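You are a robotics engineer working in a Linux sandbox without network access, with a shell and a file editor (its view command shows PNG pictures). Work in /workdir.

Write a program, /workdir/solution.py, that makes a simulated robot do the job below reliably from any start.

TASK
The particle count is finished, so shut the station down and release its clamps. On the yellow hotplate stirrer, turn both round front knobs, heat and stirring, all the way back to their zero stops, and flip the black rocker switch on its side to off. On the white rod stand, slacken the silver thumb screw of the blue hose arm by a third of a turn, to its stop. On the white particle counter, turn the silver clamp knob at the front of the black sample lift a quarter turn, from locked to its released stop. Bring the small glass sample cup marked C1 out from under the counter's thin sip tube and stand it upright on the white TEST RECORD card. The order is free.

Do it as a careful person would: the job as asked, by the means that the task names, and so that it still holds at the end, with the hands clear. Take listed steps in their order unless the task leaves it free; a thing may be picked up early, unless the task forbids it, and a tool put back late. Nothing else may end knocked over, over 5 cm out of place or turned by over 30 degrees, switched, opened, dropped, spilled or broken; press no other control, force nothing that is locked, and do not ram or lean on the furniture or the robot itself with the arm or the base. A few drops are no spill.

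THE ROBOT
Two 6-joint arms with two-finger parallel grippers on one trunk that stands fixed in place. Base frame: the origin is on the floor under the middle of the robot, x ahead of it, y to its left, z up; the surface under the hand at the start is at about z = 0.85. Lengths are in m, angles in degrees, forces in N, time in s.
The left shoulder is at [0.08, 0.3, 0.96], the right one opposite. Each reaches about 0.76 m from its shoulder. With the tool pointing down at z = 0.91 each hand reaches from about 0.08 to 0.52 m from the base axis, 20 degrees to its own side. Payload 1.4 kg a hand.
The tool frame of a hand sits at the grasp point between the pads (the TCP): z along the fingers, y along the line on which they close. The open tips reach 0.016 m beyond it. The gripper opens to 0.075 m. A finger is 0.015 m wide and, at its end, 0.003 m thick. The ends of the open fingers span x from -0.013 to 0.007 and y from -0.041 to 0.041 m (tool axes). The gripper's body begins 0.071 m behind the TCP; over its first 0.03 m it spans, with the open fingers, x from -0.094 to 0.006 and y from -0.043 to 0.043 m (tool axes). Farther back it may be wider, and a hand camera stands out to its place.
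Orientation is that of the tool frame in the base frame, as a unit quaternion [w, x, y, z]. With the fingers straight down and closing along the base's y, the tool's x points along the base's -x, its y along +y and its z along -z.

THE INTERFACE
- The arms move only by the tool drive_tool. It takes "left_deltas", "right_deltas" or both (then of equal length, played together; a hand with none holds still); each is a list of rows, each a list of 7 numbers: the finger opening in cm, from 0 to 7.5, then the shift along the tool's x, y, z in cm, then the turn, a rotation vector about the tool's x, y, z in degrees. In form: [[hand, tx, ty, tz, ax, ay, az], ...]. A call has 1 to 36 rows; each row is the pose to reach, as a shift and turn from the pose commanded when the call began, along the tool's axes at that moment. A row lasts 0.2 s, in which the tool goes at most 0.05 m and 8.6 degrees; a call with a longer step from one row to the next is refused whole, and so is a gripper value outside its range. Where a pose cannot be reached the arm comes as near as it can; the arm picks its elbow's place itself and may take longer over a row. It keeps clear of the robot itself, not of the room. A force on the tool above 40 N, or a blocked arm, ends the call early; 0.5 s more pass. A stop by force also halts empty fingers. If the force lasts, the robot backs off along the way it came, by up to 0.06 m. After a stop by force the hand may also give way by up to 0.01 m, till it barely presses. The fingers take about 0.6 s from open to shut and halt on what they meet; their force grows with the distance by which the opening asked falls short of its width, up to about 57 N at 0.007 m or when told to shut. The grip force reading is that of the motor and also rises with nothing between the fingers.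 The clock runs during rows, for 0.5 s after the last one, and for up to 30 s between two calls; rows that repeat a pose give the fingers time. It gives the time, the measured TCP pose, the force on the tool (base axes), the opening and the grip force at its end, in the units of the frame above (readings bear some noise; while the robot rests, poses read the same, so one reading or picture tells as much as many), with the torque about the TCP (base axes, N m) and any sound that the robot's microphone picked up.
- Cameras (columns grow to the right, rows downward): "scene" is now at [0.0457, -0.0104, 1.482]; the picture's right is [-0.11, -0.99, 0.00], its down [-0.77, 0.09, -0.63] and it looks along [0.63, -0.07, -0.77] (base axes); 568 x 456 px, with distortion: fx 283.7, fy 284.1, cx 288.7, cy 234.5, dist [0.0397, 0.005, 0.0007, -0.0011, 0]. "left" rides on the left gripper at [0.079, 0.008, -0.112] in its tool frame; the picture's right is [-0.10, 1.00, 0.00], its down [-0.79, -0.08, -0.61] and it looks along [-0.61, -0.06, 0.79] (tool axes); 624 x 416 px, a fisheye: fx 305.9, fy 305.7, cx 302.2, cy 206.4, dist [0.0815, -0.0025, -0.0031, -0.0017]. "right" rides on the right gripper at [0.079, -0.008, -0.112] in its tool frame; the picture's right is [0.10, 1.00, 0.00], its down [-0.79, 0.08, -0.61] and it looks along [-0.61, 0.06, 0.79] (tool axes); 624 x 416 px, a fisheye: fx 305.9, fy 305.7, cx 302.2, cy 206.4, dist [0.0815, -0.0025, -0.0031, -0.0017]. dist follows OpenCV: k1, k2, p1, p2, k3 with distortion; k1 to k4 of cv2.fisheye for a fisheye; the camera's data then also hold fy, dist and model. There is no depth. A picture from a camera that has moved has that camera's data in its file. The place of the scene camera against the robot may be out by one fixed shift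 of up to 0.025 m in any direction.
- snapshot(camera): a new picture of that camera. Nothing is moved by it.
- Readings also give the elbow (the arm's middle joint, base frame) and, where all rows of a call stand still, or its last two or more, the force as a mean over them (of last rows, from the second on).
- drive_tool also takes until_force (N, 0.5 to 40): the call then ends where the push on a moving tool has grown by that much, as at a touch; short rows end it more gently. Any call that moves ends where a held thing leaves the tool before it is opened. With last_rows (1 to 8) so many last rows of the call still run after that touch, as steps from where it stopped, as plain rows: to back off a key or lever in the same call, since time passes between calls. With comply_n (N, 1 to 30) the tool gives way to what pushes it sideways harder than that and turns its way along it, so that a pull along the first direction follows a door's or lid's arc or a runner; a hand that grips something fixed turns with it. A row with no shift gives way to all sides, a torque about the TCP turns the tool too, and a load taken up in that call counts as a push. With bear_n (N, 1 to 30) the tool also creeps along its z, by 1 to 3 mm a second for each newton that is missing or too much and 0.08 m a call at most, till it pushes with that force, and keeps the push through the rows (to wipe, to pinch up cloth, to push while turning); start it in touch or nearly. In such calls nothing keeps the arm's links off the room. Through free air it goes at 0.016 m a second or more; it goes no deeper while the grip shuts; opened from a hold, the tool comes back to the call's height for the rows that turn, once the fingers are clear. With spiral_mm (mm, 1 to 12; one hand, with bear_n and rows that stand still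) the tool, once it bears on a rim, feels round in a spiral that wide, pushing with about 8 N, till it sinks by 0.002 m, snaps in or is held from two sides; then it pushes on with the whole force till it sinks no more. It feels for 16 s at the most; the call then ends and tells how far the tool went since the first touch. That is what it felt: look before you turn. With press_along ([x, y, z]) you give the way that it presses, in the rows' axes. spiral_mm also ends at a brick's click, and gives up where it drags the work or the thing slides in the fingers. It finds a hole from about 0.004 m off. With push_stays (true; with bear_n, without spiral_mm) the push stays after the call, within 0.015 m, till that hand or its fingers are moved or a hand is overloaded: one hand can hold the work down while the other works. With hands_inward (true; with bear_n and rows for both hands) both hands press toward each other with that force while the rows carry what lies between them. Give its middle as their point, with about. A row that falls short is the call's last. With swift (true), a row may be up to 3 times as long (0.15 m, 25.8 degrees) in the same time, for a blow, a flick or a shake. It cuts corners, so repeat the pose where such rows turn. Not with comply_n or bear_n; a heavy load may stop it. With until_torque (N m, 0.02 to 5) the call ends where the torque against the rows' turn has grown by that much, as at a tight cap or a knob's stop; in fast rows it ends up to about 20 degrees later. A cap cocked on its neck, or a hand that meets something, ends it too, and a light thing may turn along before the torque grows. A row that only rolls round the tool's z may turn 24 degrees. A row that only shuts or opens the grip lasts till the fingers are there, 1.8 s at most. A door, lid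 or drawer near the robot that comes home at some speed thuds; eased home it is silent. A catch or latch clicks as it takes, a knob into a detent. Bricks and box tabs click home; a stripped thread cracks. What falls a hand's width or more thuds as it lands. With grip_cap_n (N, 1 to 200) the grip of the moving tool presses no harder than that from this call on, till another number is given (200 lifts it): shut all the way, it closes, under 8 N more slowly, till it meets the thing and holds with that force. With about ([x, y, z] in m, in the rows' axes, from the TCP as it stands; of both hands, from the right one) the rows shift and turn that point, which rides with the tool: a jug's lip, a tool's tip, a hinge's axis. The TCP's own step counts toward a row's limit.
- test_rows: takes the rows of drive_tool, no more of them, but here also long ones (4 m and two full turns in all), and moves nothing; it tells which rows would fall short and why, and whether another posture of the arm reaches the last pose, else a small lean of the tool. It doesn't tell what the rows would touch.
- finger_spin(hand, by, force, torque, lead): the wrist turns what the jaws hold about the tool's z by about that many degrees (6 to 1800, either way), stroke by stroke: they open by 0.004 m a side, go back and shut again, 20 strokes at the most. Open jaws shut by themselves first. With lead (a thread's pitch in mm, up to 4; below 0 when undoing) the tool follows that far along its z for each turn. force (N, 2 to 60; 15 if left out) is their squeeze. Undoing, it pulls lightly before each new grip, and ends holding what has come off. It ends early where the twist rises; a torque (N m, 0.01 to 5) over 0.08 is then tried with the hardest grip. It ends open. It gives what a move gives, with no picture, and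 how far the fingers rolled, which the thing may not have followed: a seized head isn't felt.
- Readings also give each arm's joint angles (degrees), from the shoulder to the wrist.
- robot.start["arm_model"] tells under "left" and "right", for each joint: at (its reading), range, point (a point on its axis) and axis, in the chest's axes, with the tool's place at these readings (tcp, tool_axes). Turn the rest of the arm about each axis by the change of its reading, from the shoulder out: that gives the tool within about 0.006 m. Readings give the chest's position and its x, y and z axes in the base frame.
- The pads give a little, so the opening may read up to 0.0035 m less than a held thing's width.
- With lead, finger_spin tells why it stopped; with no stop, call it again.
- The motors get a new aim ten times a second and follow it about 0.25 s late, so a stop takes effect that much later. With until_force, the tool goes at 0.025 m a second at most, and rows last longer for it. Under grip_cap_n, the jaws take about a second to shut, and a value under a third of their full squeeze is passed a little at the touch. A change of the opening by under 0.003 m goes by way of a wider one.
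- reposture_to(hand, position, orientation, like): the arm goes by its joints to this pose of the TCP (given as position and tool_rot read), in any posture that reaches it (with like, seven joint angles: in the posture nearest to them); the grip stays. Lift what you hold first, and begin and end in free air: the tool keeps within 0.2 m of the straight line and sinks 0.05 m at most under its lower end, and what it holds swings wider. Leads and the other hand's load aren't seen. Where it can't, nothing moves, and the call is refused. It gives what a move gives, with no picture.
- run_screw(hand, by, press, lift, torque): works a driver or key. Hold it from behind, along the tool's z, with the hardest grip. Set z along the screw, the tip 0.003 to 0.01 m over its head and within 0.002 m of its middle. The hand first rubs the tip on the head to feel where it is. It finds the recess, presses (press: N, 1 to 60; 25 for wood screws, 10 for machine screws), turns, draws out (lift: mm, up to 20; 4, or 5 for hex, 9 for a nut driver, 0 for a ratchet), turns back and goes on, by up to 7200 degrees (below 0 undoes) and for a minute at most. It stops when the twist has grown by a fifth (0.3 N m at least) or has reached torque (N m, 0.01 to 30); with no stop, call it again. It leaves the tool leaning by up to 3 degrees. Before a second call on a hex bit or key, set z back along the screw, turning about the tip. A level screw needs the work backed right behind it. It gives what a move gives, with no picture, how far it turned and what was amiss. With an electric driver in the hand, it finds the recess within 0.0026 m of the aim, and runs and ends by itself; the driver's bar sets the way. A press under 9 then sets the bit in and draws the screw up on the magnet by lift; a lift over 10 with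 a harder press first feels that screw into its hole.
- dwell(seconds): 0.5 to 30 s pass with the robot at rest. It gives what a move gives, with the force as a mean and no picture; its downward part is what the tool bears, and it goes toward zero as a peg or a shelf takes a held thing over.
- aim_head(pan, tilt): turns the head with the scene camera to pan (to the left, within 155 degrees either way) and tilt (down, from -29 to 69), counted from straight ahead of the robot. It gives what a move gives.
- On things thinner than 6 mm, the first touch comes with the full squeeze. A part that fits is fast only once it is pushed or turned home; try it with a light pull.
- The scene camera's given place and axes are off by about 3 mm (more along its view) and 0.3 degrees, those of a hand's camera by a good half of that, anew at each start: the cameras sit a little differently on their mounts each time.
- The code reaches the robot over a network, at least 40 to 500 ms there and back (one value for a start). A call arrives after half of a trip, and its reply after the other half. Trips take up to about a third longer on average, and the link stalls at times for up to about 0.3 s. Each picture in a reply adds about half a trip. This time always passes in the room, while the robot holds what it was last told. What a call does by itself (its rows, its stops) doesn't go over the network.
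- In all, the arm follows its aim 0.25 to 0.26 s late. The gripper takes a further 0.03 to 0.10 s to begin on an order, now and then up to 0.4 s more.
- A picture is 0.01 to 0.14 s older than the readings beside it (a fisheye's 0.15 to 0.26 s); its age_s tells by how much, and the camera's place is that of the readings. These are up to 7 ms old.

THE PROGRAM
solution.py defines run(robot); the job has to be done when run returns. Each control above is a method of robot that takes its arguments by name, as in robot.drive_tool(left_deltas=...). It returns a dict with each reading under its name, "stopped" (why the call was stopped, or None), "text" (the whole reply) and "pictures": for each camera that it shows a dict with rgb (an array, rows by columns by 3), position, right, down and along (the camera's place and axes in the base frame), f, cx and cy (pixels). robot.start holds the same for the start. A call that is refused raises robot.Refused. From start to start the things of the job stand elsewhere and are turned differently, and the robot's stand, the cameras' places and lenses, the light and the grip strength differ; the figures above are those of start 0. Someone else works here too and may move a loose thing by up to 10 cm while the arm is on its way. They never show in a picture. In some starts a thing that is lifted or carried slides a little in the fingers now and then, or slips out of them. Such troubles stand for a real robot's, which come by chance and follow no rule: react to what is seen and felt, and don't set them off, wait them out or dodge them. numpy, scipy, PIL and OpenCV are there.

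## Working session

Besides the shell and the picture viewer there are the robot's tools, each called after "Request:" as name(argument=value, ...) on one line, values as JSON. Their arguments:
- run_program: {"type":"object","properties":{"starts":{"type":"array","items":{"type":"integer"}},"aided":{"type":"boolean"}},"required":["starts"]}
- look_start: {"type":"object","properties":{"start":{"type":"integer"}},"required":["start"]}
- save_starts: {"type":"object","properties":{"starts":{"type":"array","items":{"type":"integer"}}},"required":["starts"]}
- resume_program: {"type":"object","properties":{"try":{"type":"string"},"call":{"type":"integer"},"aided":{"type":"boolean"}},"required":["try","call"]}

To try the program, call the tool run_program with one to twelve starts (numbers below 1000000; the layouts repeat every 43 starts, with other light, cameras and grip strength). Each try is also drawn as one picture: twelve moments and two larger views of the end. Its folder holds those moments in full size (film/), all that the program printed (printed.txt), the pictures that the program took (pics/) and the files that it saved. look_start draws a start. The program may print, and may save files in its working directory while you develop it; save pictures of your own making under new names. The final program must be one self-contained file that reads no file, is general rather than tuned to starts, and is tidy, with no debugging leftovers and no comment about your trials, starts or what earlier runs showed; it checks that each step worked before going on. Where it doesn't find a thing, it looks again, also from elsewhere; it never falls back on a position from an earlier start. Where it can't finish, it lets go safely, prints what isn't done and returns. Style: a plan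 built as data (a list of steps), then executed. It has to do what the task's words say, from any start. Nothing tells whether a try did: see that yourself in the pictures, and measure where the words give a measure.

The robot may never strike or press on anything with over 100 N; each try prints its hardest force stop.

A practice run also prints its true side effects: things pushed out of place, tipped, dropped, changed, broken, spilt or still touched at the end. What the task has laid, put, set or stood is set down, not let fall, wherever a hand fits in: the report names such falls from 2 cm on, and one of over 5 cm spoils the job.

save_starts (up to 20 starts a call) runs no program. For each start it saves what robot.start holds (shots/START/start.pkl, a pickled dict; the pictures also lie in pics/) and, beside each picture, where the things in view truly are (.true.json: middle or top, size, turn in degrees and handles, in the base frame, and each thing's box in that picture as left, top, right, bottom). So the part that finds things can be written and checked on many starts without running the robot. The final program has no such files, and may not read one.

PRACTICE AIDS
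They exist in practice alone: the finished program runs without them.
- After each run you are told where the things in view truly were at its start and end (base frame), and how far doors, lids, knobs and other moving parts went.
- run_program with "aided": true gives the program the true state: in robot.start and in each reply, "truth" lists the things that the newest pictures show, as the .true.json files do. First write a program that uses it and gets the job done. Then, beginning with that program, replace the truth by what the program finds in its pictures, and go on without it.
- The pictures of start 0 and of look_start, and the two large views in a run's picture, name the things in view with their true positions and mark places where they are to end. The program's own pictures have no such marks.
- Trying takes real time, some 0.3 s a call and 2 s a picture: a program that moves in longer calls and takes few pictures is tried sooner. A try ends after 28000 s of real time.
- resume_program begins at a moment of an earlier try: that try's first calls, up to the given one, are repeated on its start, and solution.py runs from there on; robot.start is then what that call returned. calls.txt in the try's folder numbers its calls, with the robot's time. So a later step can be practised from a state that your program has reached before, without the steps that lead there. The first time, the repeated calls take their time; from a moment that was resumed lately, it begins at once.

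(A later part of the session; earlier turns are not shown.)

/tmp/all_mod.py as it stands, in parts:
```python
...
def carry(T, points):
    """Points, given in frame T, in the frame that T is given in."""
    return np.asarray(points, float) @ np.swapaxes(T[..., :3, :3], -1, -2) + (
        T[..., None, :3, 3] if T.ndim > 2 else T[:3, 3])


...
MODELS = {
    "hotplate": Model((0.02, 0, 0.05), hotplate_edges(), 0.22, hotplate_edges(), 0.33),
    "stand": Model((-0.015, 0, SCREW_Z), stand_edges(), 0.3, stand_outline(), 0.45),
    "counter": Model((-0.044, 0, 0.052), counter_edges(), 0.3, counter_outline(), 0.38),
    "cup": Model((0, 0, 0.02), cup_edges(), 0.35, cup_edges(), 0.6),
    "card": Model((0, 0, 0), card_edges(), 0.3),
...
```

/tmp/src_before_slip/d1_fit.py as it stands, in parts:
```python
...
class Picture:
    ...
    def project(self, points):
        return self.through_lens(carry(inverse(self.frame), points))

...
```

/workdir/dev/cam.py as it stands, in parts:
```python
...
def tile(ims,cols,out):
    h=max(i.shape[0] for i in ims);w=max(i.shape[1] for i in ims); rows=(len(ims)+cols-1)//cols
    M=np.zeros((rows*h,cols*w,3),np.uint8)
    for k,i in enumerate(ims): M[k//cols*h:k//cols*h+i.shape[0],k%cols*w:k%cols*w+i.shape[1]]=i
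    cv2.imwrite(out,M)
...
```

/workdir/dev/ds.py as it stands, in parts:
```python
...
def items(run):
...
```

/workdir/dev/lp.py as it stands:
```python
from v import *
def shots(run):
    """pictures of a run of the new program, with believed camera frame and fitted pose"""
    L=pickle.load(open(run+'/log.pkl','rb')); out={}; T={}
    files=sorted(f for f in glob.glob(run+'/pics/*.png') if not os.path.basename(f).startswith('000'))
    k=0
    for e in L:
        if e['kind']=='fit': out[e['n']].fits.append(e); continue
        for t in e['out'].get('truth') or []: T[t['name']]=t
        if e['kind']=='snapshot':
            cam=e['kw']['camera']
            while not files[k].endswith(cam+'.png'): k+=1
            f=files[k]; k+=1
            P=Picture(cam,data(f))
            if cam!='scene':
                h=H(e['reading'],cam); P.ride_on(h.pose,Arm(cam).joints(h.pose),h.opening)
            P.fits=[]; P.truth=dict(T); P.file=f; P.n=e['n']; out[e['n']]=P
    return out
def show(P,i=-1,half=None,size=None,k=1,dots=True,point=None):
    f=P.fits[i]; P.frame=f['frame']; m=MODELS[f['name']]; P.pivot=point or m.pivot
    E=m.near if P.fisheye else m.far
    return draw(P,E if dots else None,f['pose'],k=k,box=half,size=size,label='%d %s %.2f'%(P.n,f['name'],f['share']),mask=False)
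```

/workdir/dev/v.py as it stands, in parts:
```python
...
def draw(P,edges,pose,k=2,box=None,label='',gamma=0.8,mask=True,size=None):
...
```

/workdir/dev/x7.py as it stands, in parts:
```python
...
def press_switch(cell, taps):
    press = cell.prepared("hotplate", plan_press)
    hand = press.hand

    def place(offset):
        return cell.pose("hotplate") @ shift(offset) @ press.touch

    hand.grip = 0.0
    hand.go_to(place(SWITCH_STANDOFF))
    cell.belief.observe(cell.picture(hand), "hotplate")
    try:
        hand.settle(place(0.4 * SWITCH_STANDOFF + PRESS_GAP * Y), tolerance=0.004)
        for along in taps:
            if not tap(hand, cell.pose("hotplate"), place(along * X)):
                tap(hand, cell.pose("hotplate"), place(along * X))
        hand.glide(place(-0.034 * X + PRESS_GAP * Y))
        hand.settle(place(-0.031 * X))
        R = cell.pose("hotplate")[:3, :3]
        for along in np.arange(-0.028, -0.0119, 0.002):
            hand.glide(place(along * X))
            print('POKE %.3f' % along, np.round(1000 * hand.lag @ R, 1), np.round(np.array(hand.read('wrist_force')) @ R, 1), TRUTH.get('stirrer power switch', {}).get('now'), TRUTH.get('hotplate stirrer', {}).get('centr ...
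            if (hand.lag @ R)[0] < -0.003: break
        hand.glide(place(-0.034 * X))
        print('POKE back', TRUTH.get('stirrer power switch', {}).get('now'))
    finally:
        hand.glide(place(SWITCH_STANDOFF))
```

```bash
cd /workdir && cat > dev/t14.py <<'E'
from lp import *
ims=[]
for run in ('038_start2151','038_start431','034_start134'):
    S=shots('runs/'+run)
    ns=[n for n,P in S.items() if P.fisheye and P.fits and P.fits[0]['name']=='hotplate']
    bad=[n for n in ns if not S[n].fits[0]['ok']][0]; prev=ns[ns.index(bad)-1]
    for n in (prev,bad):
        P=S[n]; f=P.fits[0]; P.frame=f['frame']; pose=np.reshape(f['guesses'],(4,4))
        im=draw(P,None,pose,k=1,label='%s %d'%(run,n),mask=True)
        E=MODELS['hotplate'].near
        for p in P.project(carry(f['pose'] if f['ok'] else pose,E['point'])): cv2.circle(im,tuple(int(a) for a in p),1,(0,255,0),-1)
        ims.append(im)
tile(ims,2)
E
python dev/t14.py; sed -n 140,290p src/d1_fit.py
```

```text
        left = unit(self.through_lens(ahead) - self.through_lens(points))[..., ::-1] * [1, -1]
        facing = np.einsum("...nj,nkj->...nk", sight / distance, edges["facing"])
        seen = ((facing <= -0.08 * np.abs(edges["facing"]).max(-1)).all(-1)
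                & (off_axis > 0.25 * distance)[..., 0])
        return points, left, seen

    @cached_property
    def nearby_edges(self):
        """By channel, signedness and direction: how much more of an edge lies near each
        pixel than lies about there anyway."""
        def above_chance(near):
            return 100 * self.free * (cv2.GaussianBlur(near, (0, 0), self.slack / 2)
                                      - 0.8 * cv2.blur(near, (10 * self.slack + 1,) * 2))

        disc = cv2.getStructuringElement(cv2.MORPH_ELLIPSE, (2 * self.slack - 1,) * 2)
        maps = np.zeros((2, 2, DIRECTIONS, *self.free.shape), np.int8)
        for channel, (du, dv) in enumerate(self.slopes):
            for k in range(DIRECTIONS // 2):
                cos, sin = np.float32([f(2 * np.pi * k / DIRECTIONS) for f in (np.cos, np.sin)])
                across, aslant = du * cos + dv * sin, dv * cos - du * sin
                up, down = (cv2.dilate(edge_strength(sign * across, aslant) * self.free, disc)
                            for sign in (1, -1))
                maps[channel, 0, k::DIRECTIONS // 2] = above_chance(np.maximum(up, down))
                maps[channel, 1, k::DIRECTIONS // 2] = above_chance(up), above_chance(down)
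        return maps.ravel()

    def rough_scores(self, edges, pose, pivot, steps):
        """How well the edges fit, to within a few pixels, after each small step from a pose."""
        points, left, seen = self.trace(edges, pose)
        edges, points, left = edges[seen], points[seen], left[seen]
        angle = np.arctan2(left[:, 1], left[:, 0]) + np.pi * (edges["sign"] < 0)
        plane = ((2 * edges["channel"] + (edges["sign"] != 0)) * DIRECTIONS
                 + np.round(angle / (2 * np.pi) * DIRECTIONS).astype(int) % DIRECTIONS)
        axes = self.frame[:3, None, :3]
        levers = points - carry(inverse(self.frame) @ pose, pivot)
        basis = np.float32([points, *(axes + 0 * points), *np.radians(np.cross(axes, levers))])
        return np.concatenate([
            self.nearby_edges[plane * self.free.size + self.cells(self.through_lens(
                np.tensordot(np.float32(np.c_[np.ones(len(some)), some]), basis, 1)))] @ edges["weight"]
            for some in np.array_split(steps, len(steps) // 200 + 1)]) / 100

    def match(self, edges, poses, reach):
        """Search across each edge: its place and left, the best edge's offset and strength,
        and the weight of those in view."""
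        points, left, seen = self.trace(edges, poses)
        pixels = self.through_lens(points)
        steps = np.arange(-reach - 0.5, reach + 0.6, 0.5)
        probes = pixels[..., None, :] + steps[:, None] * left[..., None, :]
        channel = np.broadcast_to(edges["channel"][:, None], probes.shape[:-1])
        slope = np.stack([map_coordinates(slopes, [channel, probes[..., 1], probes[..., 0]], order=1)
                          for slopes in self.slopes.swapaxes(0, 1)], -1)
        across = (slope * left[..., None, :]).sum(-1)
        aslant = (slope * (left[..., ::-1] * [1, -1])[..., None, :]).sum(-1)
        sign = edges["sign"][:, None]
        across = np.where(sign == 0, np.abs(across), sign * across)
        before, here, after = across[..., :-2], across[..., 1:-1], across[..., 2:]
        strength = edge_strength(here, aslant[..., 1:-1]) * ((here >= before) & (here > after))
        offset = steps[1:-1] + 0.25 * (after - before) / np.maximum(2 * here - before - after, 1e-6)
        best = np.argmax(strength * np.maximum(here, 0) ** 0.25
                         * np.exp(-0.5 * (steps[1:-1] / reach * 1.3) ** 2), -1)[..., None]
        offset, strength = (np.take_along_axis(a, best, -1)[..., 0] for a in (offset, strength))
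        return (pixels, left, np.clip(offset, -reach, reach), strength,
                edges["weight"] * seen * self.shows(pixels))


def edge_strength(across, aslant):
    """From 0 to 1: how clearly a slope runs across an edge."""
    across = np.maximum(across, 0) ** 2
    return across / (across + 6 * aslant ** 2 + 0.02)


@dataclass
class Fit:
    """A fitted pose as a step from a guess. `support` is the weight of the edges that were
    found where they should be, and `share` their part of all those in view."""
    guess: np.ndarray
    step: np.ndarray
    covariance: np.ndarray
    share: float
    support: float


def moved(poses, pivot, steps):
    """Poses after steps (shift, then rotation vector, in base axes) about a point of theirs."""
    centre = (poses @ np.r_[pivot, 1])[..., :3]
    return shift(centre + steps[..., :3]) @ turn(steps[..., 3:]) @ shift(-centre) @ poses


def likely_steps(covariance, pace):
    """A grid of the shifts that a covariance allows, each with the turns that may go with it."""
    variances, axes = np.linalg.eigh(covariance[:3, :3])
    reach = 3.2 * np.sqrt(variances) + pace
    shifts = np.transpose(grid(*[pace * np.arange(-(r // pace), r // pace + 1) for r in reach]))
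    shifts = shifts[np.linalg.norm(shifts / reach, axis=1) <= 1.05] @ axes.T
    gain = covariance[3:, :3] @ inverse(covariance[:3, :3] + pace ** 2 * np.eye(3))
    variances, axes = np.linalg.eigh(covariance[3:, 3:] - gain @ covariance[:3, 3:])
    twists = [0 * X] + [sign * 1.2 * np.sqrt(variance) * axis for sign in (-1, 1)
                        for variance, axis in zip(variances, axes.T) if variance > 4]
    return np.concatenate([np.c_[shifts, shifts @ gain.T + twist] for twist in twists])


def fit_edges(picture, edges, pivot, guesses, covariance, candidates=10):
    """The pose near one of the guesses at which a model's edges lie best on the picture's."""
    guesses = np.reshape(guesses, (-1, 4, 4))
    stiffness = inverse(covariance)

    def surprise(steps):
        return np.einsum("ki,ij,kj->k", steps, stiffness, steps)

    distance = np.linalg.norm(carry(guesses, [pivot])[:, 0] - picture.frame[:3, 3], axis=-1)
    pace = 1.4 * picture.slack * np.median(distance) / picture.focal[0]
    tried = likely_steps(covariance, pace)
    sparse = edges[::len(edges) // (200 if len(guesses) < 100 else 60) + 1]
    scores = np.array([picture.rough_scores(sparse, guess, pivot, tried) for guess in guesses])
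    scores -= 0.3 * np.log1p(surprise(tried))
    origins, steps = [], []
    for _ in range(candidates):
        g, k = np.unravel_index(np.argmax(scores), scores.shape)
        origins.append(guesses[g])
        steps.append(tried[k])
        scores[g, np.linalg.norm(tried[:, :3] - tried[k, :3], axis=1) < 1.8 * pace] = -np.inf
    origins, steps = np.array([*origins, origins[0]]), np.array([*steps, np.zeros(6)])

    nudges = np.diag(np.r_[[1e-4] * 3, [0.02] * 3])
    for reach in np.maximum(picture.slack * np.array([2, 1.5, 1.5, 1, 1, 0.75, 0.5, 0.5]), 1.5):
        pixels, left, offset, strength, weight = picture.match(edges, moved(origins, pivot, steps), reach)
        nudged = moved(origins[:, None], pivot, steps[:, None] + nudges)
        change = picture.through_lens(picture.trace(edges, nudged)[0]) - pixels[:, None]
        jacobian = (change * left[:, None]).sum(-1) / nudges.diagonal()[:, None]
        prior = stiffness / np.maximum(surprise(steps) / 16, 1)[:, None, None]
        update = np.zeros_like(steps)
        for _ in range(4):
            miss = offset - np.einsum("kin,ki->kn", jacobian, update)
            trust = 0.3 * weight * strength / (1 + (miss / (0.35 * reach)) ** 2) ** 2 / (reach / 2) ** 2
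            weighted = jacobian * trust[:, None]
            information = weighted @ jacobian.transpose(0, 2, 1)
            update = np.linalg.solve(information + prior,
                                     weighted @ offset[..., None] - prior @ steps[..., None])[..., 0]
        steps = steps + update
    support, weight = agreement(picture, edges, moved(origins, pivot, steps))
    best = np.argmax(support - 0.2 * weight - 8 * np.log1p(surprise(steps) / 16))
    return Fit(origins[best], steps[best], inverse(information[best] + stiffness),
               support[best] / max(weight[best], 1), support[best])


def agreement(picture, edges, poses):
    """The weight of the edges found where they should be, and of all those in view."""
    _, _, offset, strength, weight = picture.match(edges, poses, 2.0)
    return (weight * strength * np.exp(-0.5 * offset ** 2)).sum(-1), weight.sum(-1)
```

View /workdir/view/a.png

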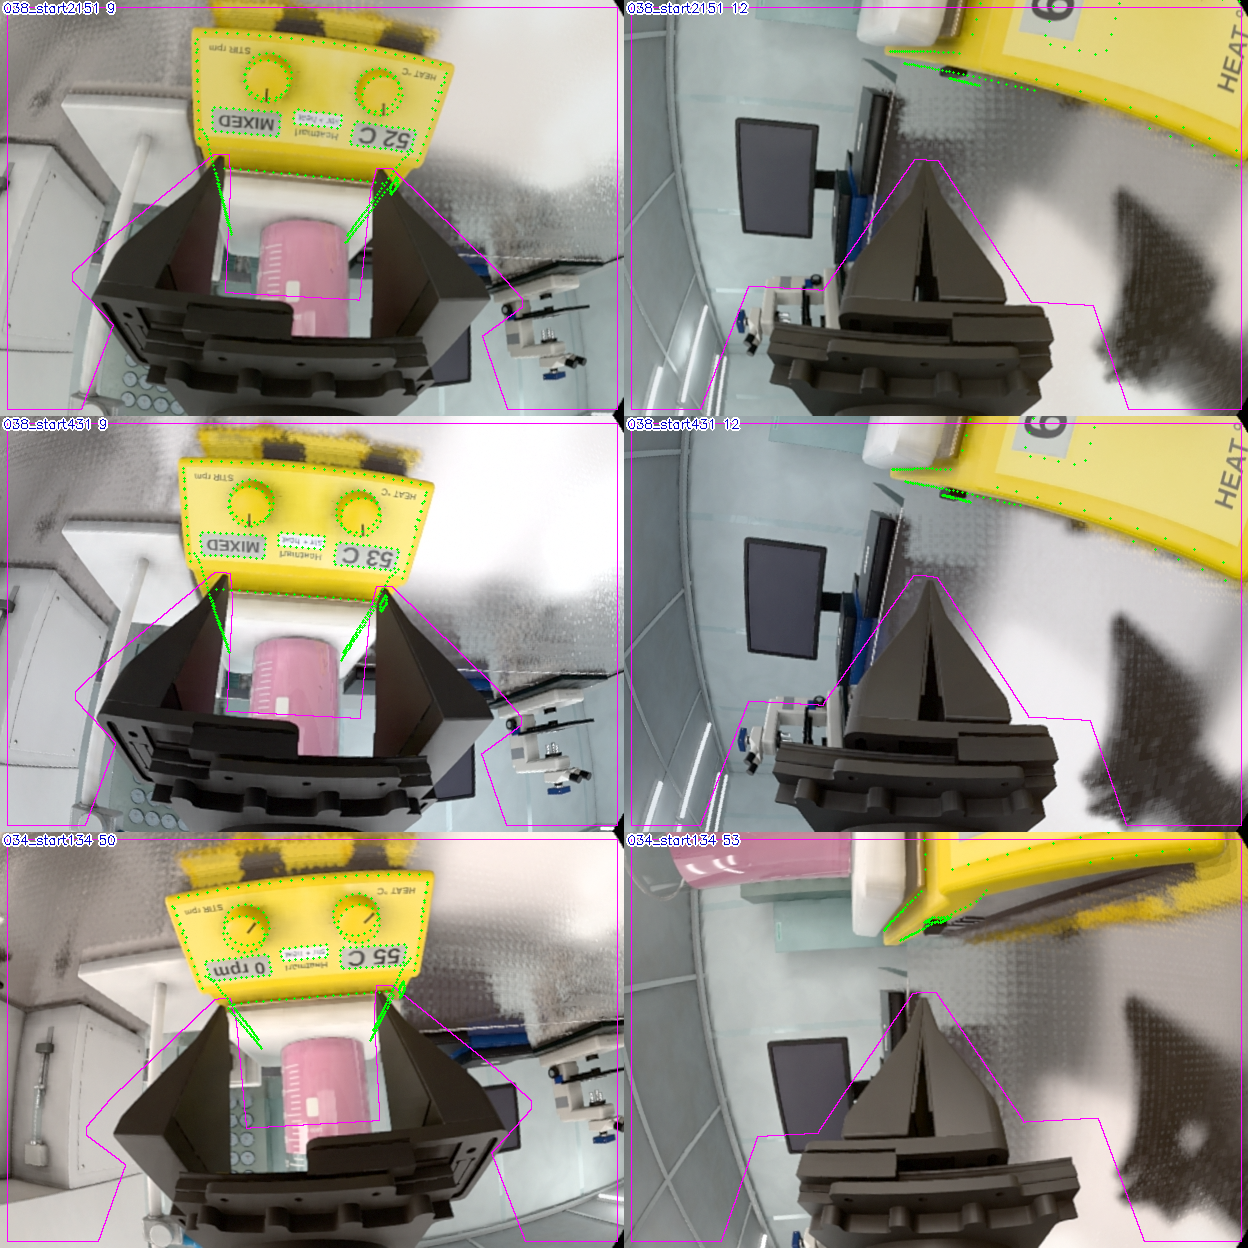

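```bash
cd /workdir && cmp solution.py dev/clean_036.py && echo same && wc solution.py && ls runs | tail -20 && python dev/lint.py
```

```text
same
 1849  9900 83140 solution.py
035_start386
035_start393
036_start2151
036_start2152
036_start2154
036_start2156
036_start2180
036_start2185
036_start2186
036_start2187
036_start2189
036_start2190
036_start2191
036_start2192
037_start2151
037_start388
037_start44
038_start2151
038_start388
038_start431
unused def run
['    print(f"Not done: {step.title} ({reason})")', '            print("Not begun: " + "; ".join(later.title for later in PLAN[index + 1:]))']
```

```bash
cd /workdir && cat src/f_plans.py && cat src/h_steps.py
```

```text
# ---------------------------------------------------------------- choosing grasps

FINGER_GAP = 0.011
BRUSH = 0.002
NEAR, FAR = 0.03, 0.08


def strain(q):
    """The cost of postures near a joint limit, or so stretched that the tool is hard to place."""
    room = joint_room(q)
    cost = 0.6 * np.maximum(12 - room, 0) + 0.03 * np.maximum(55 - q[..., 2], 0) ** 2
    return np.where(room > 0, cost, np.inf)


def tightness(gap, least=0.0):
    """The cost of passing a solid so closely."""
    return np.where(gap > least, 3000 * np.maximum(0.007 - gap, 0), np.inf)


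def rate(arm, stages, opening, solids):
    """For moves given by their tool poses at some stages: the worst strain and the least clearance."""
    strains, gaps = np.zeros(len(stages[0])), np.full(len(stages[0]), AMPLE_GAP)
    for poses in stages:
        alive = np.flatnonzero(np.isfinite(strains) & (gaps > -2 * BRUSH))
        if len(alive):
            q = arm.joints(poses[alive])
            strains[alive] = np.maximum(strains[alive], strain(q))
            q, alive = q[np.isfinite(strains[alive])], alive[np.isfinite(strains[alive])]
        if len(alive):
            gaps[alive] = np.minimum(gaps[alive], arm.clearance(q, opening, solids))
    return strains, gaps


def cost_of(arm, stages, opening, solids, least_gap=0.0):
    strains, gaps = rate(arm, stages, opening, solids)
    return strains + tightness(gaps, least_gap)


def way_in(poses):
    """The stages of a straight way in along the fingers."""
    return [drawn_back(poses, back) for back in (0, NEAR / 2, NEAR, FAR)]


@dataclass
class Stroke:
    """One grip on a dial: the tool's pose in the dial's frame, and how far it can turn."""
    hand: Hand
    grasp: np.ndarray
    degrees: float


def plan_stroke(cell, hands, dial, wanted, sink):
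    """The best grip for turning a dial anticlockwise by up to `wanted` degrees and then
    lowering it by `sink`."""
    rolls = np.arange(180, -180, -5)
    grips = [(lean, tilt, short) for lean in dial.leans
             for tilt, short in ((0, 0.007), (0, 0.0105), (7, 0.009), (-7, 0.009))]
    solids = cell.solids(without=dial.name)
    best, best_cost = None, np.inf
    for hand, (lean, tilt, short) in product(hands, grips):
        style = 0.25 * abs(lean) + abs(tilt) + 1500 * (short - 0.007) + 2 * (hand is not cell.working)
        if style > best_cost:
            continue
        grasps = turn(Z, rolls) @ turn(Y, lean) @ turn(X, tilt) @ shift(0, 0, -short)
        poses = cell.pose(dial.device) @ dial.frame @ grasps
        turning = cost_of(hand.arm, [poses], dial.width, solids)
        if np.isinf(turning).all():
            continue
        entering = leaving = cost_of(hand.arm, way_in(poses), dial.width + 2 * FINGER_GAP, solids)
        if sink:
            leaving = np.maximum(entering, cost_of(hand.arm, way_in(shift(0, 0, -sink) @ poses), 0, []))
        for count in range(int(np.ceil(wanted / 5)), 1, -1):
            costs = np.max([np.roll(turning, -k) for k in range(count + 1)], axis=0)
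            costs += np.maximum(entering, np.roll(leaving, -count)) + style + 0.02 * np.abs(rolls - 2.5 * count)
            if 5 * count < wanted:
                costs += 15 + 0.45 * (wanted - 5 * count)
            first = np.argmin(costs)
            if costs[first] < best_cost:
                best, best_cost = Stroke(hand, grasps[first], min(5 * count, wanted)), costs[first]
    if best is None:
        raise Trouble(f"the {dial.name} is out of reach")
    return best


PRESS_GAP = 0.014
SWITCH_STANDOFF = np.array([-0.055, 0.04, 0.025])


@dataclass
class Press:
    """The tool's pose on the hotplate with the shut fingertips on the switch."""
    hand: Hand
    touch: np.ndarray


def swing(arm, hotplate, distance):
    """The turn of the whole arm about its base that takes the fingers so far out from the switch.
    Unlike a straight move, it keeps their height."""
    lever = np.cross(Z, carry(hotplate, SWITCH_BUTTON) - arm.base[:3, 3]) @ hotplate[:3, 1]
    return arm.base @ turn(Z, np.degrees(distance / lever)) @ inverse(arm.base)


def finger_corners(section):
    """The corners of a section of the shut fingers."""
    z, back, front, thickness = FINGER[section]
    return np.array(list(product((back, front), (-thickness, thickness), [z])))


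def plan_press(cell, hands):
    """The best pose for the press. The fingers must slant enough to leave the rocker's
    front half room to come out."""
    pitch, yaw, roll = grid(np.arange(10, 46, 2.5), np.arange(-50, -12, 2.5), np.arange(-100, 21, 20))
    turns = aim(pitch, yaw, roll)
    tip, flank = ((carry(turns, finger_corners(section)) @ ROCKER_FACING).min(1) for section in (0, 3))
    slant = np.degrees(np.arcsin((flank - tip) / (FINGER[0][0] - FINGER[3][0]) / 1.25))
    inward = unit((-ROCKER_FACING @ turns[:, :3, :3])[:, :2])
    contact = np.c_[np.clip(0.009 * inward, *finger_corners(0)[[0, -1], :2]), np.full(len(turns), TIP_Z)]
    touches = (shift(SWITCH_BUTTON) @ turns @ shift(-contact))[slant > -5]
    style = (0.4 * np.maximum(10 - slant, 0) ** 2 + 0.2 * np.abs(slant - 13)
             + 0.05 * np.hypot(pitch - 25, roll + 100))[slant > -5]
    pose, choices = cell.pose("hotplate"), []
    for hand in hands:
        stages = [T @ touches for T in (shift(-0.012 * Z) @ pose, swing(hand.arm, pose, PRESS_GAP) @ pose,
                                        pose @ shift(SWITCH_STANDOFF))]
        strains, gaps = rate(hand.arm, stages, 0, cell.solids())
        costs = style + strains + tightness(gaps + 0.004, 0.004)
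        choices.append((costs.min(), Press(hand, touches[np.argmin(costs)])))
    cost, press = min(choices, key=lambda choice: choice[0])
    if np.isinf(cost):
        raise Trouble("the switch is out of reach")
    return press


LIFT_OFF = 0.002
# The cup goes low, but high enough to clear the card even if it slides down in the fingers.
CARRY_HEIGHT = 0.038
LONGEST_STRETCH = 0.07
PLATFORM_FRONT = np.array([-0.03, 0.099])


@dataclass
class Haul:
    """A move of the cup: the tool's pose on the cup, and where the cup is to stand."""
    hand: Hand
    grasp: np.ndarray
    opening: float
    goal: np.ndarray
    to_card: bool


def on_platform(cell, cup):
    """Whether the cup stands on the lift's platform, or hangs over it."""
    foot = np.r_[cup[:2, 3], BENCH_Z + PLATFORM_Z / 2]
    return PLATFORM.placed(cell.pose("counter")).distance(foot) < 0


def card_middle(cell):
    return cell.pose("card")[:3, 3] + CARD_THICKNESS * Z


def plan_haul(cell, hands):
    """The best way to take the cup to the card, or first to a spot where it is easier to grip."""
    pitch, yaw, short, height = grid([22, 26, 30, 34, 38, 42, 48, 56, 68], np.arange(-78, 79, 6),
                                     [0.002, 0.007, 0.011], [0.024, 0.02])
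    grasps = turn(Z, yaw) @ shift(-short[:, None] * X + height[:, None] * Z) @ aim(pitch)
    style = 0.15 * np.abs(pitch - 48) + 40000 * short ** 2 + 250 * (0.024 - height)
    counter, cup, card = cell.pose("counter"), cell.pose("cup"), card_middle(cell)
    choices = []
    for hand, opening in product(hands, (FULL_OPENING, 0.069, 0.064)):
        costs = (cost_of(hand.arm, way_in(cup @ grasps), opening, cell.solids(without="cup"), -BRUSH)
                 + style + 100 * (FULL_OPENING - opening) + tightness(opening / 2 - CUP_RADIUS) / 2
                 + 0.05 * np.abs(hand.arm.joints(cup @ grasps)[:, 4]))
        choices += [(costs[k], hand, grasps[k], opening) for k in np.flatnonzero(np.isfinite(costs))]
    choices = sorted(choices, key=lambda choice: choice[0])[:150]
    goals = [(0, card)]
    front = carry(counter, [*PLATFORM_FRONT, PLATFORM_Z])
    if on_platform(cell, cup) and np.linalg.norm(front - cup[:3, 3]) > 0.015:
        goals.append((10, front))
    goals += [(40 + 40 * part, np.r_[(card + part * (cup[:3, 3] - card))[:2], BENCH_Z]) for part in (0.25, 0.5)]
    best, best_cost = None, np.inf
    for detour, goal in goals:
        for cost, hand, grasp, opening in choices:
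            if cost + detour > best_cost:
                break
            extra, _ = plan_way(cell, hand, cup, grasp, goal)
            if cost + detour + extra < best_cost:
                best, best_cost = Haul(hand, grasp, opening, goal, goal is card), cost + detour + extra
    if best is None:
        raise Trouble("the cup cannot be taken to the card")
    return best


def raised(cup):
    return shift(0, 0, BENCH_Z + CARRY_HEIGHT - cup[2, 3]) @ cup


def plan_way(cell, hand, cup, grasp, goal):
    """The cost of an upright carry to just over `goal`, and the cup's poses at the stops on
    the way; no stops where there is no way."""
    arm, solids, counter = hand.arm, cell.solids(without="cup"), cell.pose("counter")
    lifted, end = shift(0, 0, LIFT_OFF) @ cup, shift(goal - cup[:3, 3]) @ cup
    if on_platform(cell, end):
        stops = [lifted, shift(0, 0, LIFT_OFF) @ end]
        return (0.0, stops) if way_is_clear(arm, stops + [end], grasp, solids) else (np.inf, [])
    way_out = [raised(cup)]
    if on_platform(cell, cup):
        out = shift(-(carry(inverse(counter), cup[:3, 3])[0] + 0.064 + CUP_RADIUS) * counter[:3, 0])
        way_out = [lifted, out @ lifted, out @ raised(cup)]
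    twists = np.arange(-120, 121, 10)
    ends = end @ turn(Z, twists)
    costs = 0.05 * np.abs(twists) + cost_of(
        arm, [ends @ grasp, drawn_back(ends @ grasp, 0.06)], FULL_OPENING, solids)
    for k in [k for k in np.argsort(costs)[:3] if np.isfinite(costs[k])]:
        stops = [*way_out, *between(way_out[-1], raised(ends[k]), LONGEST_STRETCH, angle=40)]
        if way_is_clear(arm, stops, grasp, solids):
            return costs[k], stops
    return np.inf, []


def way_is_clear(arm, way, grasp, solids):
    cups = np.concatenate([between(a, b, 0.015) for a, b in zip(way, way[1:])])
    if np.isinf(cost_of(arm, [cups @ grasp], 2 * CUP_RADIUS, solids, -2 * BRUSH)).any():
        return False
    skin = carry(cups, np.r_[ring(CUP_RADIUS, 0.005)[::10], ring(CUP_RADIUS, 0.03)[::10]])
    return all(solid.distance(skin).min() > 0 for solid in solids)


def plan_views(cell, hand, pose, sight):
    """Tool poses from which the hand camera sees a thing well, each with its cost."""
    pitch, yaw, roll, back = grid(
        sight.pitch + np.array([0, 12, -12, 24, -24]), np.arange(-60, 61, 15),
        [0, 25, -25], sight.back + np.array([0, 0.04, 0.08, -0.03]))
    poses = pose @ shift(sight.point) @ aim(pitch, yaw, roll) @ shift(-back[:, None] * Z)
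    strains, gap = rate(hand.arm, [poses], FULL_OPENING, cell.solids())
    wanted_gap = 0.04 if hand.has_seen else 0.065
    costs = (0.5 * np.abs(pitch - sight.pitch) + 0.35 * np.abs(yaw) + 0.3 * np.abs(roll) + strains
             + 200 * np.abs(back - sight.back) + 1500 * np.maximum(wanted_gap - gap, 0))
    views = []
    for k in np.argsort(costs):
        if len(views) < 4 and np.isfinite(costs[k]) and gap[k] > 0.65 * wanted_gap and all(
                np.linalg.norm(rotvec(inverse(T) @ poses[k])) > 20 for _, T in views):
            views.append((costs[k], poses[k]))
    return views


# ---------------------------------------------------------------- finding the devices

def survey(cell):
    """Get the arms out of the way and find the three devices with the head camera."""
    belief = cell.belief
    for hand in cell.hands:
        rise = BENCH_Z + 0.115 - hand.pose[2, 3]
        if rise > 0:
            hand.glide(shift(0, 0, rise) @ hand.aim, step=0.025)
    for picture in cell.overviews():
        for name in [name for name in LANDMARKS if name not in belief.origin]:
            if any(belief.search(picture, name, guesses, standing(0.012, 4))
                   for guesses in landmark_guesses(picture, name)):
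                belief.blur(belief.part[name], standing(0.007, 1.2))
        missing = [name for name in LANDMARKS if name not in belief.origin]
        if not missing:
            return
    raise Trouble(f"not found: {', '.join(missing)}")


def reach(cell, hand, name, offset, opening):
    """Bring the open hand to `offset` on a thing, which is measured twice more on the way in."""
    planned = cell.pose(name) @ offset
    planned_strain = strain(hand.arm.joints(planned))

    def measured():
        cell.measure(hand, name)
        target = cell.pose(name) @ offset
        if (np.linalg.norm(target[:3, 3] - planned[:3, 3]) > 0.012
                or strain(hand.arm.joints(target)) > planned_strain + 8):
            raise Trouble(f"the {name} is not where it was")
        return target

    hand.grip = opening
    hand.go_to(drawn_back(planned, FAR))
    hand.settle(drawn_back(measured(), NEAR), tolerance=0.004)
    target = measured()
    hand.settle(drawn_back(target, 0.7 * NEAR), tolerance=0.002)
    hand.settle(target, step=0.008)


# ---------------------------------------------------------------- turning dials

MOST_STROKES = 6
OVERTURN, LONGEST_STROKE = 15.0, 150.0
STOP_LAG = 1.3


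def turn_dial(cell, dial, wanted, sink=0.0):
    """Grip a dial and turn it anticlockwise, then lower it if it is to sink.

    Returns how far the fingers turned and whether they felt a stop.
    """
    stroke = cell.prepared(dial.device, plan_stroke, dial, np.clip(wanted, 25, LONGEST_STROKE), sink)
    hand, opening = stroke.hand, dial.width + 2 * FINGER_GAP
    reach(cell, hand, dial.device, dial.frame @ stroke.grasp, opening)
    axis = cell.pose(dial.device) @ dial.frame
    held = inverse(hand.pose) @ axis
    try:
        hand.squeeze(dial.squeeze)
        if not hand.holds(dial.width):
            raise Trouble(f"the fingers missed the {dial.name}")
        start = hand.pose
        angles = np.minimum(np.arange(5, stroke.degrees + 10, 5), stroke.degrees)
        poses = axis @ turn(Z, -angles) @ inverse(axis) @ hand.aim
        hand.move(hand.arm.joints(poses))
        turned = -rotvec(hand.pose @ inverse(start)) @ axis[:3, 2]
        if sink:
            hand.lower_until_it_rests(axis[2, 3] - sink + hand.pose[2, 3] - (hand.pose @ held)[2, 3])
        return turned, stroke.degrees - turned > STOP_LAG
    finally:
        if sink:
            cell.belief.lower(dial.device, axis[2, 3] - (hand.pose @ held)[2, 3], sink / 3)
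        hand.let_go(opening)


def zero_knob(cell, dial):
    def pointer(picture):
        return pointer_angle(picture, cell.pose("hotplate"), dial)

    left = cell.inspect("hotplate", pointer)
    for _ in range(MOST_STROKES):
        turned, at_stop = turn_dial(cell, dial, left + OVERTURN)
        driven_home = at_stop or turned > left + OVERTURN / 2
        left = cell.inspect("hotplate", pointer)
        if driven_home and left < 5:
            return
    raise Trouble(f"it still stands at {left:.0f} degrees")


def slacken_screw(cell):
    """Turn the thumb screw to its stop. The hose arm is loose then, and is let down gently."""
    for _ in range(MOST_STROKES):
        still_up = cell.pose("stand")[2, 3] > BENCH_Z - HOSE_ARM_DROP / 2
        turned, at_stop = turn_dial(cell, THUMB_SCREW, THUMB_SCREW.travel + OVERTURN - cell.screw_turned,
                                    sink=HOSE_ARM_DROP * still_up)
        cell.screw_turned += turned
        cell.inspect("stand")
        if cell.screw_turned > THUMB_SCREW.travel + (-8 if at_stop else 2 * OVERTURN):
            return
    raise Trouble("its stop is not reached")


def release_clamp(cell):
    belief, travel = cell.belief, CLAMP_KNOB.travel

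    def lobes(picture):
        angle = star_angle(picture, cell.pose("counter"), belief.star_turned)
        return angle - 72 * (angle > travel + 8)

    for _ in range(MOST_STROKES):
        turned, at_stop = turn_dial(cell, CLAMP_KNOB, travel + OVERTURN - belief.star_turned)
        driven_home = at_stop or belief.star_turned + turned > travel + OVERTURN / 2
        belief.star_turned = min(belief.star_turned + turned, travel)
        belief.star_turned = cell.inspect("counter", lobes)
        if driven_home and belief.star_turned > travel - 4:
            return
    raise Trouble(f"it stands at {belief.star_turned:.0f} degrees")


# ---------------------------------------------------------------- the switch

# Only a short stretch of the rocker tips it right over, so its rear half is tapped at several
# places, from front to back. The push (in the hotplate's axes) goes inward and to the rear.
TAPS = np.array([-0.008, -0.0045, -0.001, 0.002])
TAP_FORCE = np.array([3.5, -4.5, 0.0])


def tap(hand, hotplate, touch):
    """Swing in to `touch`, push there and swing out; tells whether the fingertips kept their height."""
    hand.settle(swing(hand.arm, hotplate, PRESS_GAP) @ touch, step=0.008)
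    hand.relax()
    outside = hand.target[0]
    try:
        hand.swing_to(hand.arm.joints(swing(hand.arm, hotplate, -PRESS_GAP) @ hand.aim)[0], step=0.3)
        return abs(hand.push(hotplate[:3, :3] @ TAP_FORCE)[2, 3] - touch[2, 3]) < 0.005
    finally:
        hand.swing_to(outside, step=0.6)


def press_switch(cell, taps):
    """Press the rocker with the shut fingertips; a tap that slips off is given again."""
    press = cell.prepared("hotplate", plan_press)
    hand = press.hand

    def place(offset):
        return cell.pose("hotplate") @ shift(offset) @ press.touch

    hand.grip = 0.0
    hand.go_to(place(SWITCH_STANDOFF))
    cell.belief.observe(cell.picture(hand), "hotplate")
    try:
        hand.settle(place(0.4 * SWITCH_STANDOFF + PRESS_GAP * Y), tolerance=0.004)
        for along in taps:
            if not tap(hand, cell.pose("hotplate"), place(along * X)):
                tap(hand, cell.pose("hotplate"), place(along * X))
    finally:
        hand.glide(place(SWITCH_STANDOFF))


def switch_off(cell):
    for farther in (0, 0.004):
        press_switch(cell, TAPS + farther)
        if not cell.inspect("hotplate", lambda picture: displays_lit(picture, cell.pose("hotplate"))):
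            return
    raise Trouble("the displays are still lit")


# ---------------------------------------------------------------- the cup

CUP_SQUEEZE = 14
# The fingers close by more than this when the cup slides down to its rim.
RIM_GIVE = 0.0008
MOST_HAULS = 6
# Places in front of the devices, in the counter's frame, about which the card is looked for.
CARD_SPOTS = [(-0.14, 0.28), (-0.14, 0.14), (-0.14, 0.42), (-0.14, 0.0), (-0.1, 0.56)]


def find_card(cell):
    """Measure the card where it was last, or else look for it along the bench."""
    if "card" in cell.belief.origin:
        with suppress(Trouble):
            return cell.inspect("card")
    for x, y in CARD_SPOTS:
        cell.belief.put("card", cell.pose("counter") @ shift(x, y, 0), CARD_SPREAD)
        with suppress(Trouble):
            return cell.inspect("card")
    del cell.belief.origin["card"]
    raise Trouble("the card is not found")


def find_cup(cell):
    """Measure the cup where it was last, on the lift's platform, or wherever the head sees it."""
    def cup_nearby(picture):
        if not cell.makes_out(picture, "cup"):
            raise Trouble("the cup is not in view")

    if "cup" in cell.belief.origin:
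        with suppress(Trouble):
            return cell.inspect("cup")
    with suppress(Trouble):
        return cell.inspect("counter", cup_nearby)
    for picture in cell.overviews():
        spots = cell.cup_spots(carry(cell.pose("counter"), (-0.1, 0.2, 0)), 0.3)
        if cell.belief.search(picture, "cup", spots, CUP_SPREAD):
            with suppress(Trouble):
                return cell.inspect("cup")
    raise Trouble("the cup is not found")


def carry_cup(cell, hand, grasp, goal):
    """Carry the held cup until it hangs over `goal`, feeling at each stop whether it is still held."""
    _, stops = plan_way(cell, hand, hand.pose @ inverse(grasp), grasp, goal)
    if not stops:
        raise Trouble("there is no clear way for the cup")
    width = hand.read("opening")
    for pose in stops:
        hand.settle(pose @ grasp, step=0.012, tolerance=0.002)
        if hand.read("opening") < width - RIM_GIVE:
            raise Trouble("the cup has slipped")


def haul_cup(cell, haul):
    """Grip the cup, carry it low to its goal and set it down by feel."""
    hand = haul.hand
    reach(cell, hand, "cup", haul.grasp, haul.opening)
    grasp = inverse(cell.pose("cup")) @ hand.pose
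    try:
        hand.squeeze(CUP_SQUEEZE)
        if not hand.holds(2 * CUP_RADIUS):
            raise Trouble("the fingers missed the cup")
        carry_cup(cell, hand, grasp, haul.goal)
        if haul.to_card and cell.makes_out(cell.picture(hand), "card"):
            if np.linalg.norm(card_middle(cell) - haul.goal) > 0.003:
                carry_cup(cell, hand, grasp, card_middle(cell))
    finally:
        with suppress(Trouble):
            if hand.holds(2 * CUP_RADIUS):
                hand.lower_until_it_rests(haul.goal[2] + hand.pose[2, 3] - (hand.pose @ inverse(grasp))[2, 3])
        cup = hand.pose @ inverse(grasp)
        level = PLATFORM_Z if on_platform(cell, cup) else 0
        cell.belief.put("cup", on_bench(*cup[:2, 3], heading(cell.pose("counter"))) @ shift(0, 0, level),
                        CUP_SPREAD)
        hand.let_go(haul.opening)


def cup_is_on_card(cell):
    cup = cell.pose("cup")
    offset = carry(inverse(cell.pose("card")), cup[:3, 3])[:2]
    return (np.abs(offset) < CARD_HALF - CUP_RADIUS + 0.002).all()


def move_cup(cell):
    reason = "it is not on the card"
    for hauls in range(MOST_HAULS + 1):
        find_cup(cell)
        find_card(cell)
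        if cup_is_on_card(cell):
            return
        if hauls < MOST_HAULS:
            try:
                haul_cup(cell, cell.prepared("counter", plan_haul))
            except Trouble as trouble:
                reason = trouble
    raise Trouble(reason)


def clear_hands(cell):
    for hand in cell.hands:
        hand.grip = FULL_OPENING
        hand.park()
```

```bash
cd /workdir && for s in 2189 2190 2191 2192; do echo == $s; ls runs/036_start$s; ls runs/036_start$s/film | head -20; ls runs/036_start$s/pics | tr '\n' ' '; cat runs/036_start$s/printed.txt; done
```

```text
== 2189
calls.txt
film
film.png
pics
printed.txt
solution.py
00_0s.png
01_17s.png
02_49s.png
03_77s.png
04_99s.png
05_124s.png
06_149s.png
07_189s.png
08_222s.png
09_262s.png
10_326s.png
11_380s.png
000_left.json 000_left.png 000_right.json 000_right.png 000_scene.json 000_scene.png 007_scene.json 007_scene.png 011_left.json 011_left.png 015_left.json 015_left.png 018_left.json 018_left.png 031_left.json 031_left.png 034_left.json 034_left.png 038_left.json 038_left.png 041_left.json 041_left.png 054_left.json 054_left.png 058_left.json 058_left.png 103_left.json 103_left.png 108_right.json 108_right.png 112_right.json 112_right.png 115_right.json 115_right.png 152_right.json 152_right.png 156_right.json 156_right.png 159_right.json 159_right.png 170_right.json 170_right.png 174_right.json 174_right.png 177_right.json 177_right.png 181_right.json 181_right.png 184_right.json 184_right.png 197_right.json 197_right.png 218_right.json 218_right.png 221_right.json 221_right.png 224_right.json 224_right.png 227_right.json 227_right.png 238_right.json 238_right.png 242_right.json 242_right.png 245_right.json 245_right.png 257_right.json 257_right.png 260_right.json 260_right.png 263_right.json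 263_right.png == 2190
calls.txt
film
film.png
pics
printed.txt
solution.py
00_0s.png
01_28s.png
02_54s.png
03_75s.png
04_102s.png
05_134s.png
06_172s.png
07_215s.png
08_269s.png
09_316s.png
10_392s.png
11_488s.png
000_left.json 000_left.png 000_right.json 000_right.png 000_scene.json 000_scene.png 007_scene.json 007_scene.png 011_left.json 011_left.png 015_left.json 015_left.png 019_left.json 019_left.png 032_left.json 032_left.png 036_left.json 036_left.png 040_left.json 040_left.png 044_left.json 044_left.png 057_left.json 057_left.png 061_left.json 061_left.png 065_left.json 065_left.png 078_left.json 078_left.png 082_left.json 082_left.png 136_left.json 136_left.png 141_right.json 141_right.png 144_right.json 144_right.png 148_right.json 148_right.png 182_right.json 182_right.png 186_right.json 186_right.png 189_right.json 189_right.png 200_right.json 200_right.png 203_right.json 203_right.png 207_right.json 207_right.png 210_right.json 210_right.png 214_right.json 214_right.png 230_right.json 230_right.png 250_right.json 250_right.png 253_right.json 253_right.png 257_right.json 257_right.png 260_right.json 260_right.png 271_right.json 271_right.png 274_right.json 274_right.png 277_right.json 277_right.png 288_right.json 288_right.png 291_right.json 291_right.png 294_right.json 294_right.png == 2191
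calls.txt
film
film.png
pics
printed.txt
solution.py
00_0s.png
01_25s.png
02_52s.png
03_72s.png
04_97s.png
05_129s.png
06_162s.png
07_207s.png
08_261s.png
09_313s.png
10_392s.png
11_468s.png
000_left.json 000_left.png 000_right.json 000_right.png 000_scene.json 000_scene.png 007_scene.json 007_scene.png 011_left.json 011_left.png 015_left.json 015_left.png 019_left.json 019_left.png 032_left.json 032_left.png 036_left.json 036_left.png 040_left.json 040_left.png 044_left.json 044_left.png 067_left.json 067_left.png 071_left.json 071_left.png 115_left.json 115_left.png 119_left.json 119_left.png 152_left.json 152_left.png 157_right.json 157_right.png 160_right.json 160_right.png 164_right.json 164_right.png 198_right.json 198_right.png 201_right.json 201_right.png 204_right.json 204_right.png 208_right.json 208_right.png 211_right.json 211_right.png 227_right.json 227_right.png 247_right.json 247_right.png 251_right.json 251_right.png 254_right.json 254_right.png 257_right.json 257_right.png 269_right.json 269_right.png 272_right.json 272_right.png 275_right.json 275_right.png 286_right.json 286_right.png 289_right.json 289_right.png 293_right.json 293_right.png == 2192
calls.txt
film
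film.png
pics
printed.txt
solution.py
00_0s.png
01_25s.png
02_47s.png
03_72s.png
04_97s.png
05_117s.png
06_147s.png
07_180s.png
08_224s.png
09_280s.png
10_335s.png
11_405s.png
000_left.json 000_left.png 000_right.json 000_right.png 000_scene.json 000_scene.png 007_scene.json 007_scene.png 011_left.json 011_left.png 015_left.json 015_left.png 019_left.json 019_left.png 034_left.json 034_left.png 038_left.json 038_left.png 042_left.json 042_left.png 046_left.json 046_left.png 059_left.json 059_left.png 064_left.json 064_left.png 103_left.json 103_left.png 108_right.json 108_right.png 112_right.json 112_right.png 115_right.json 115_right.png 155_right.json 155_right.png 158_right.json 158_right.png 162_right.json 162_right.png 165_right.json 165_right.png 169_right.json 169_right.png 192_right.json 192_right.png 212_right.json 212_right.png 215_right.json 215_right.png 219_right.json 219_right.png 222_right.json 222_right.png 233_right.json 233_right.png 236_right.json 236_right.png 239_right.json 239_right.png 252_right.json 252_right.png 256_right.json 256_right.png 259_right.json 259_right.png 
```

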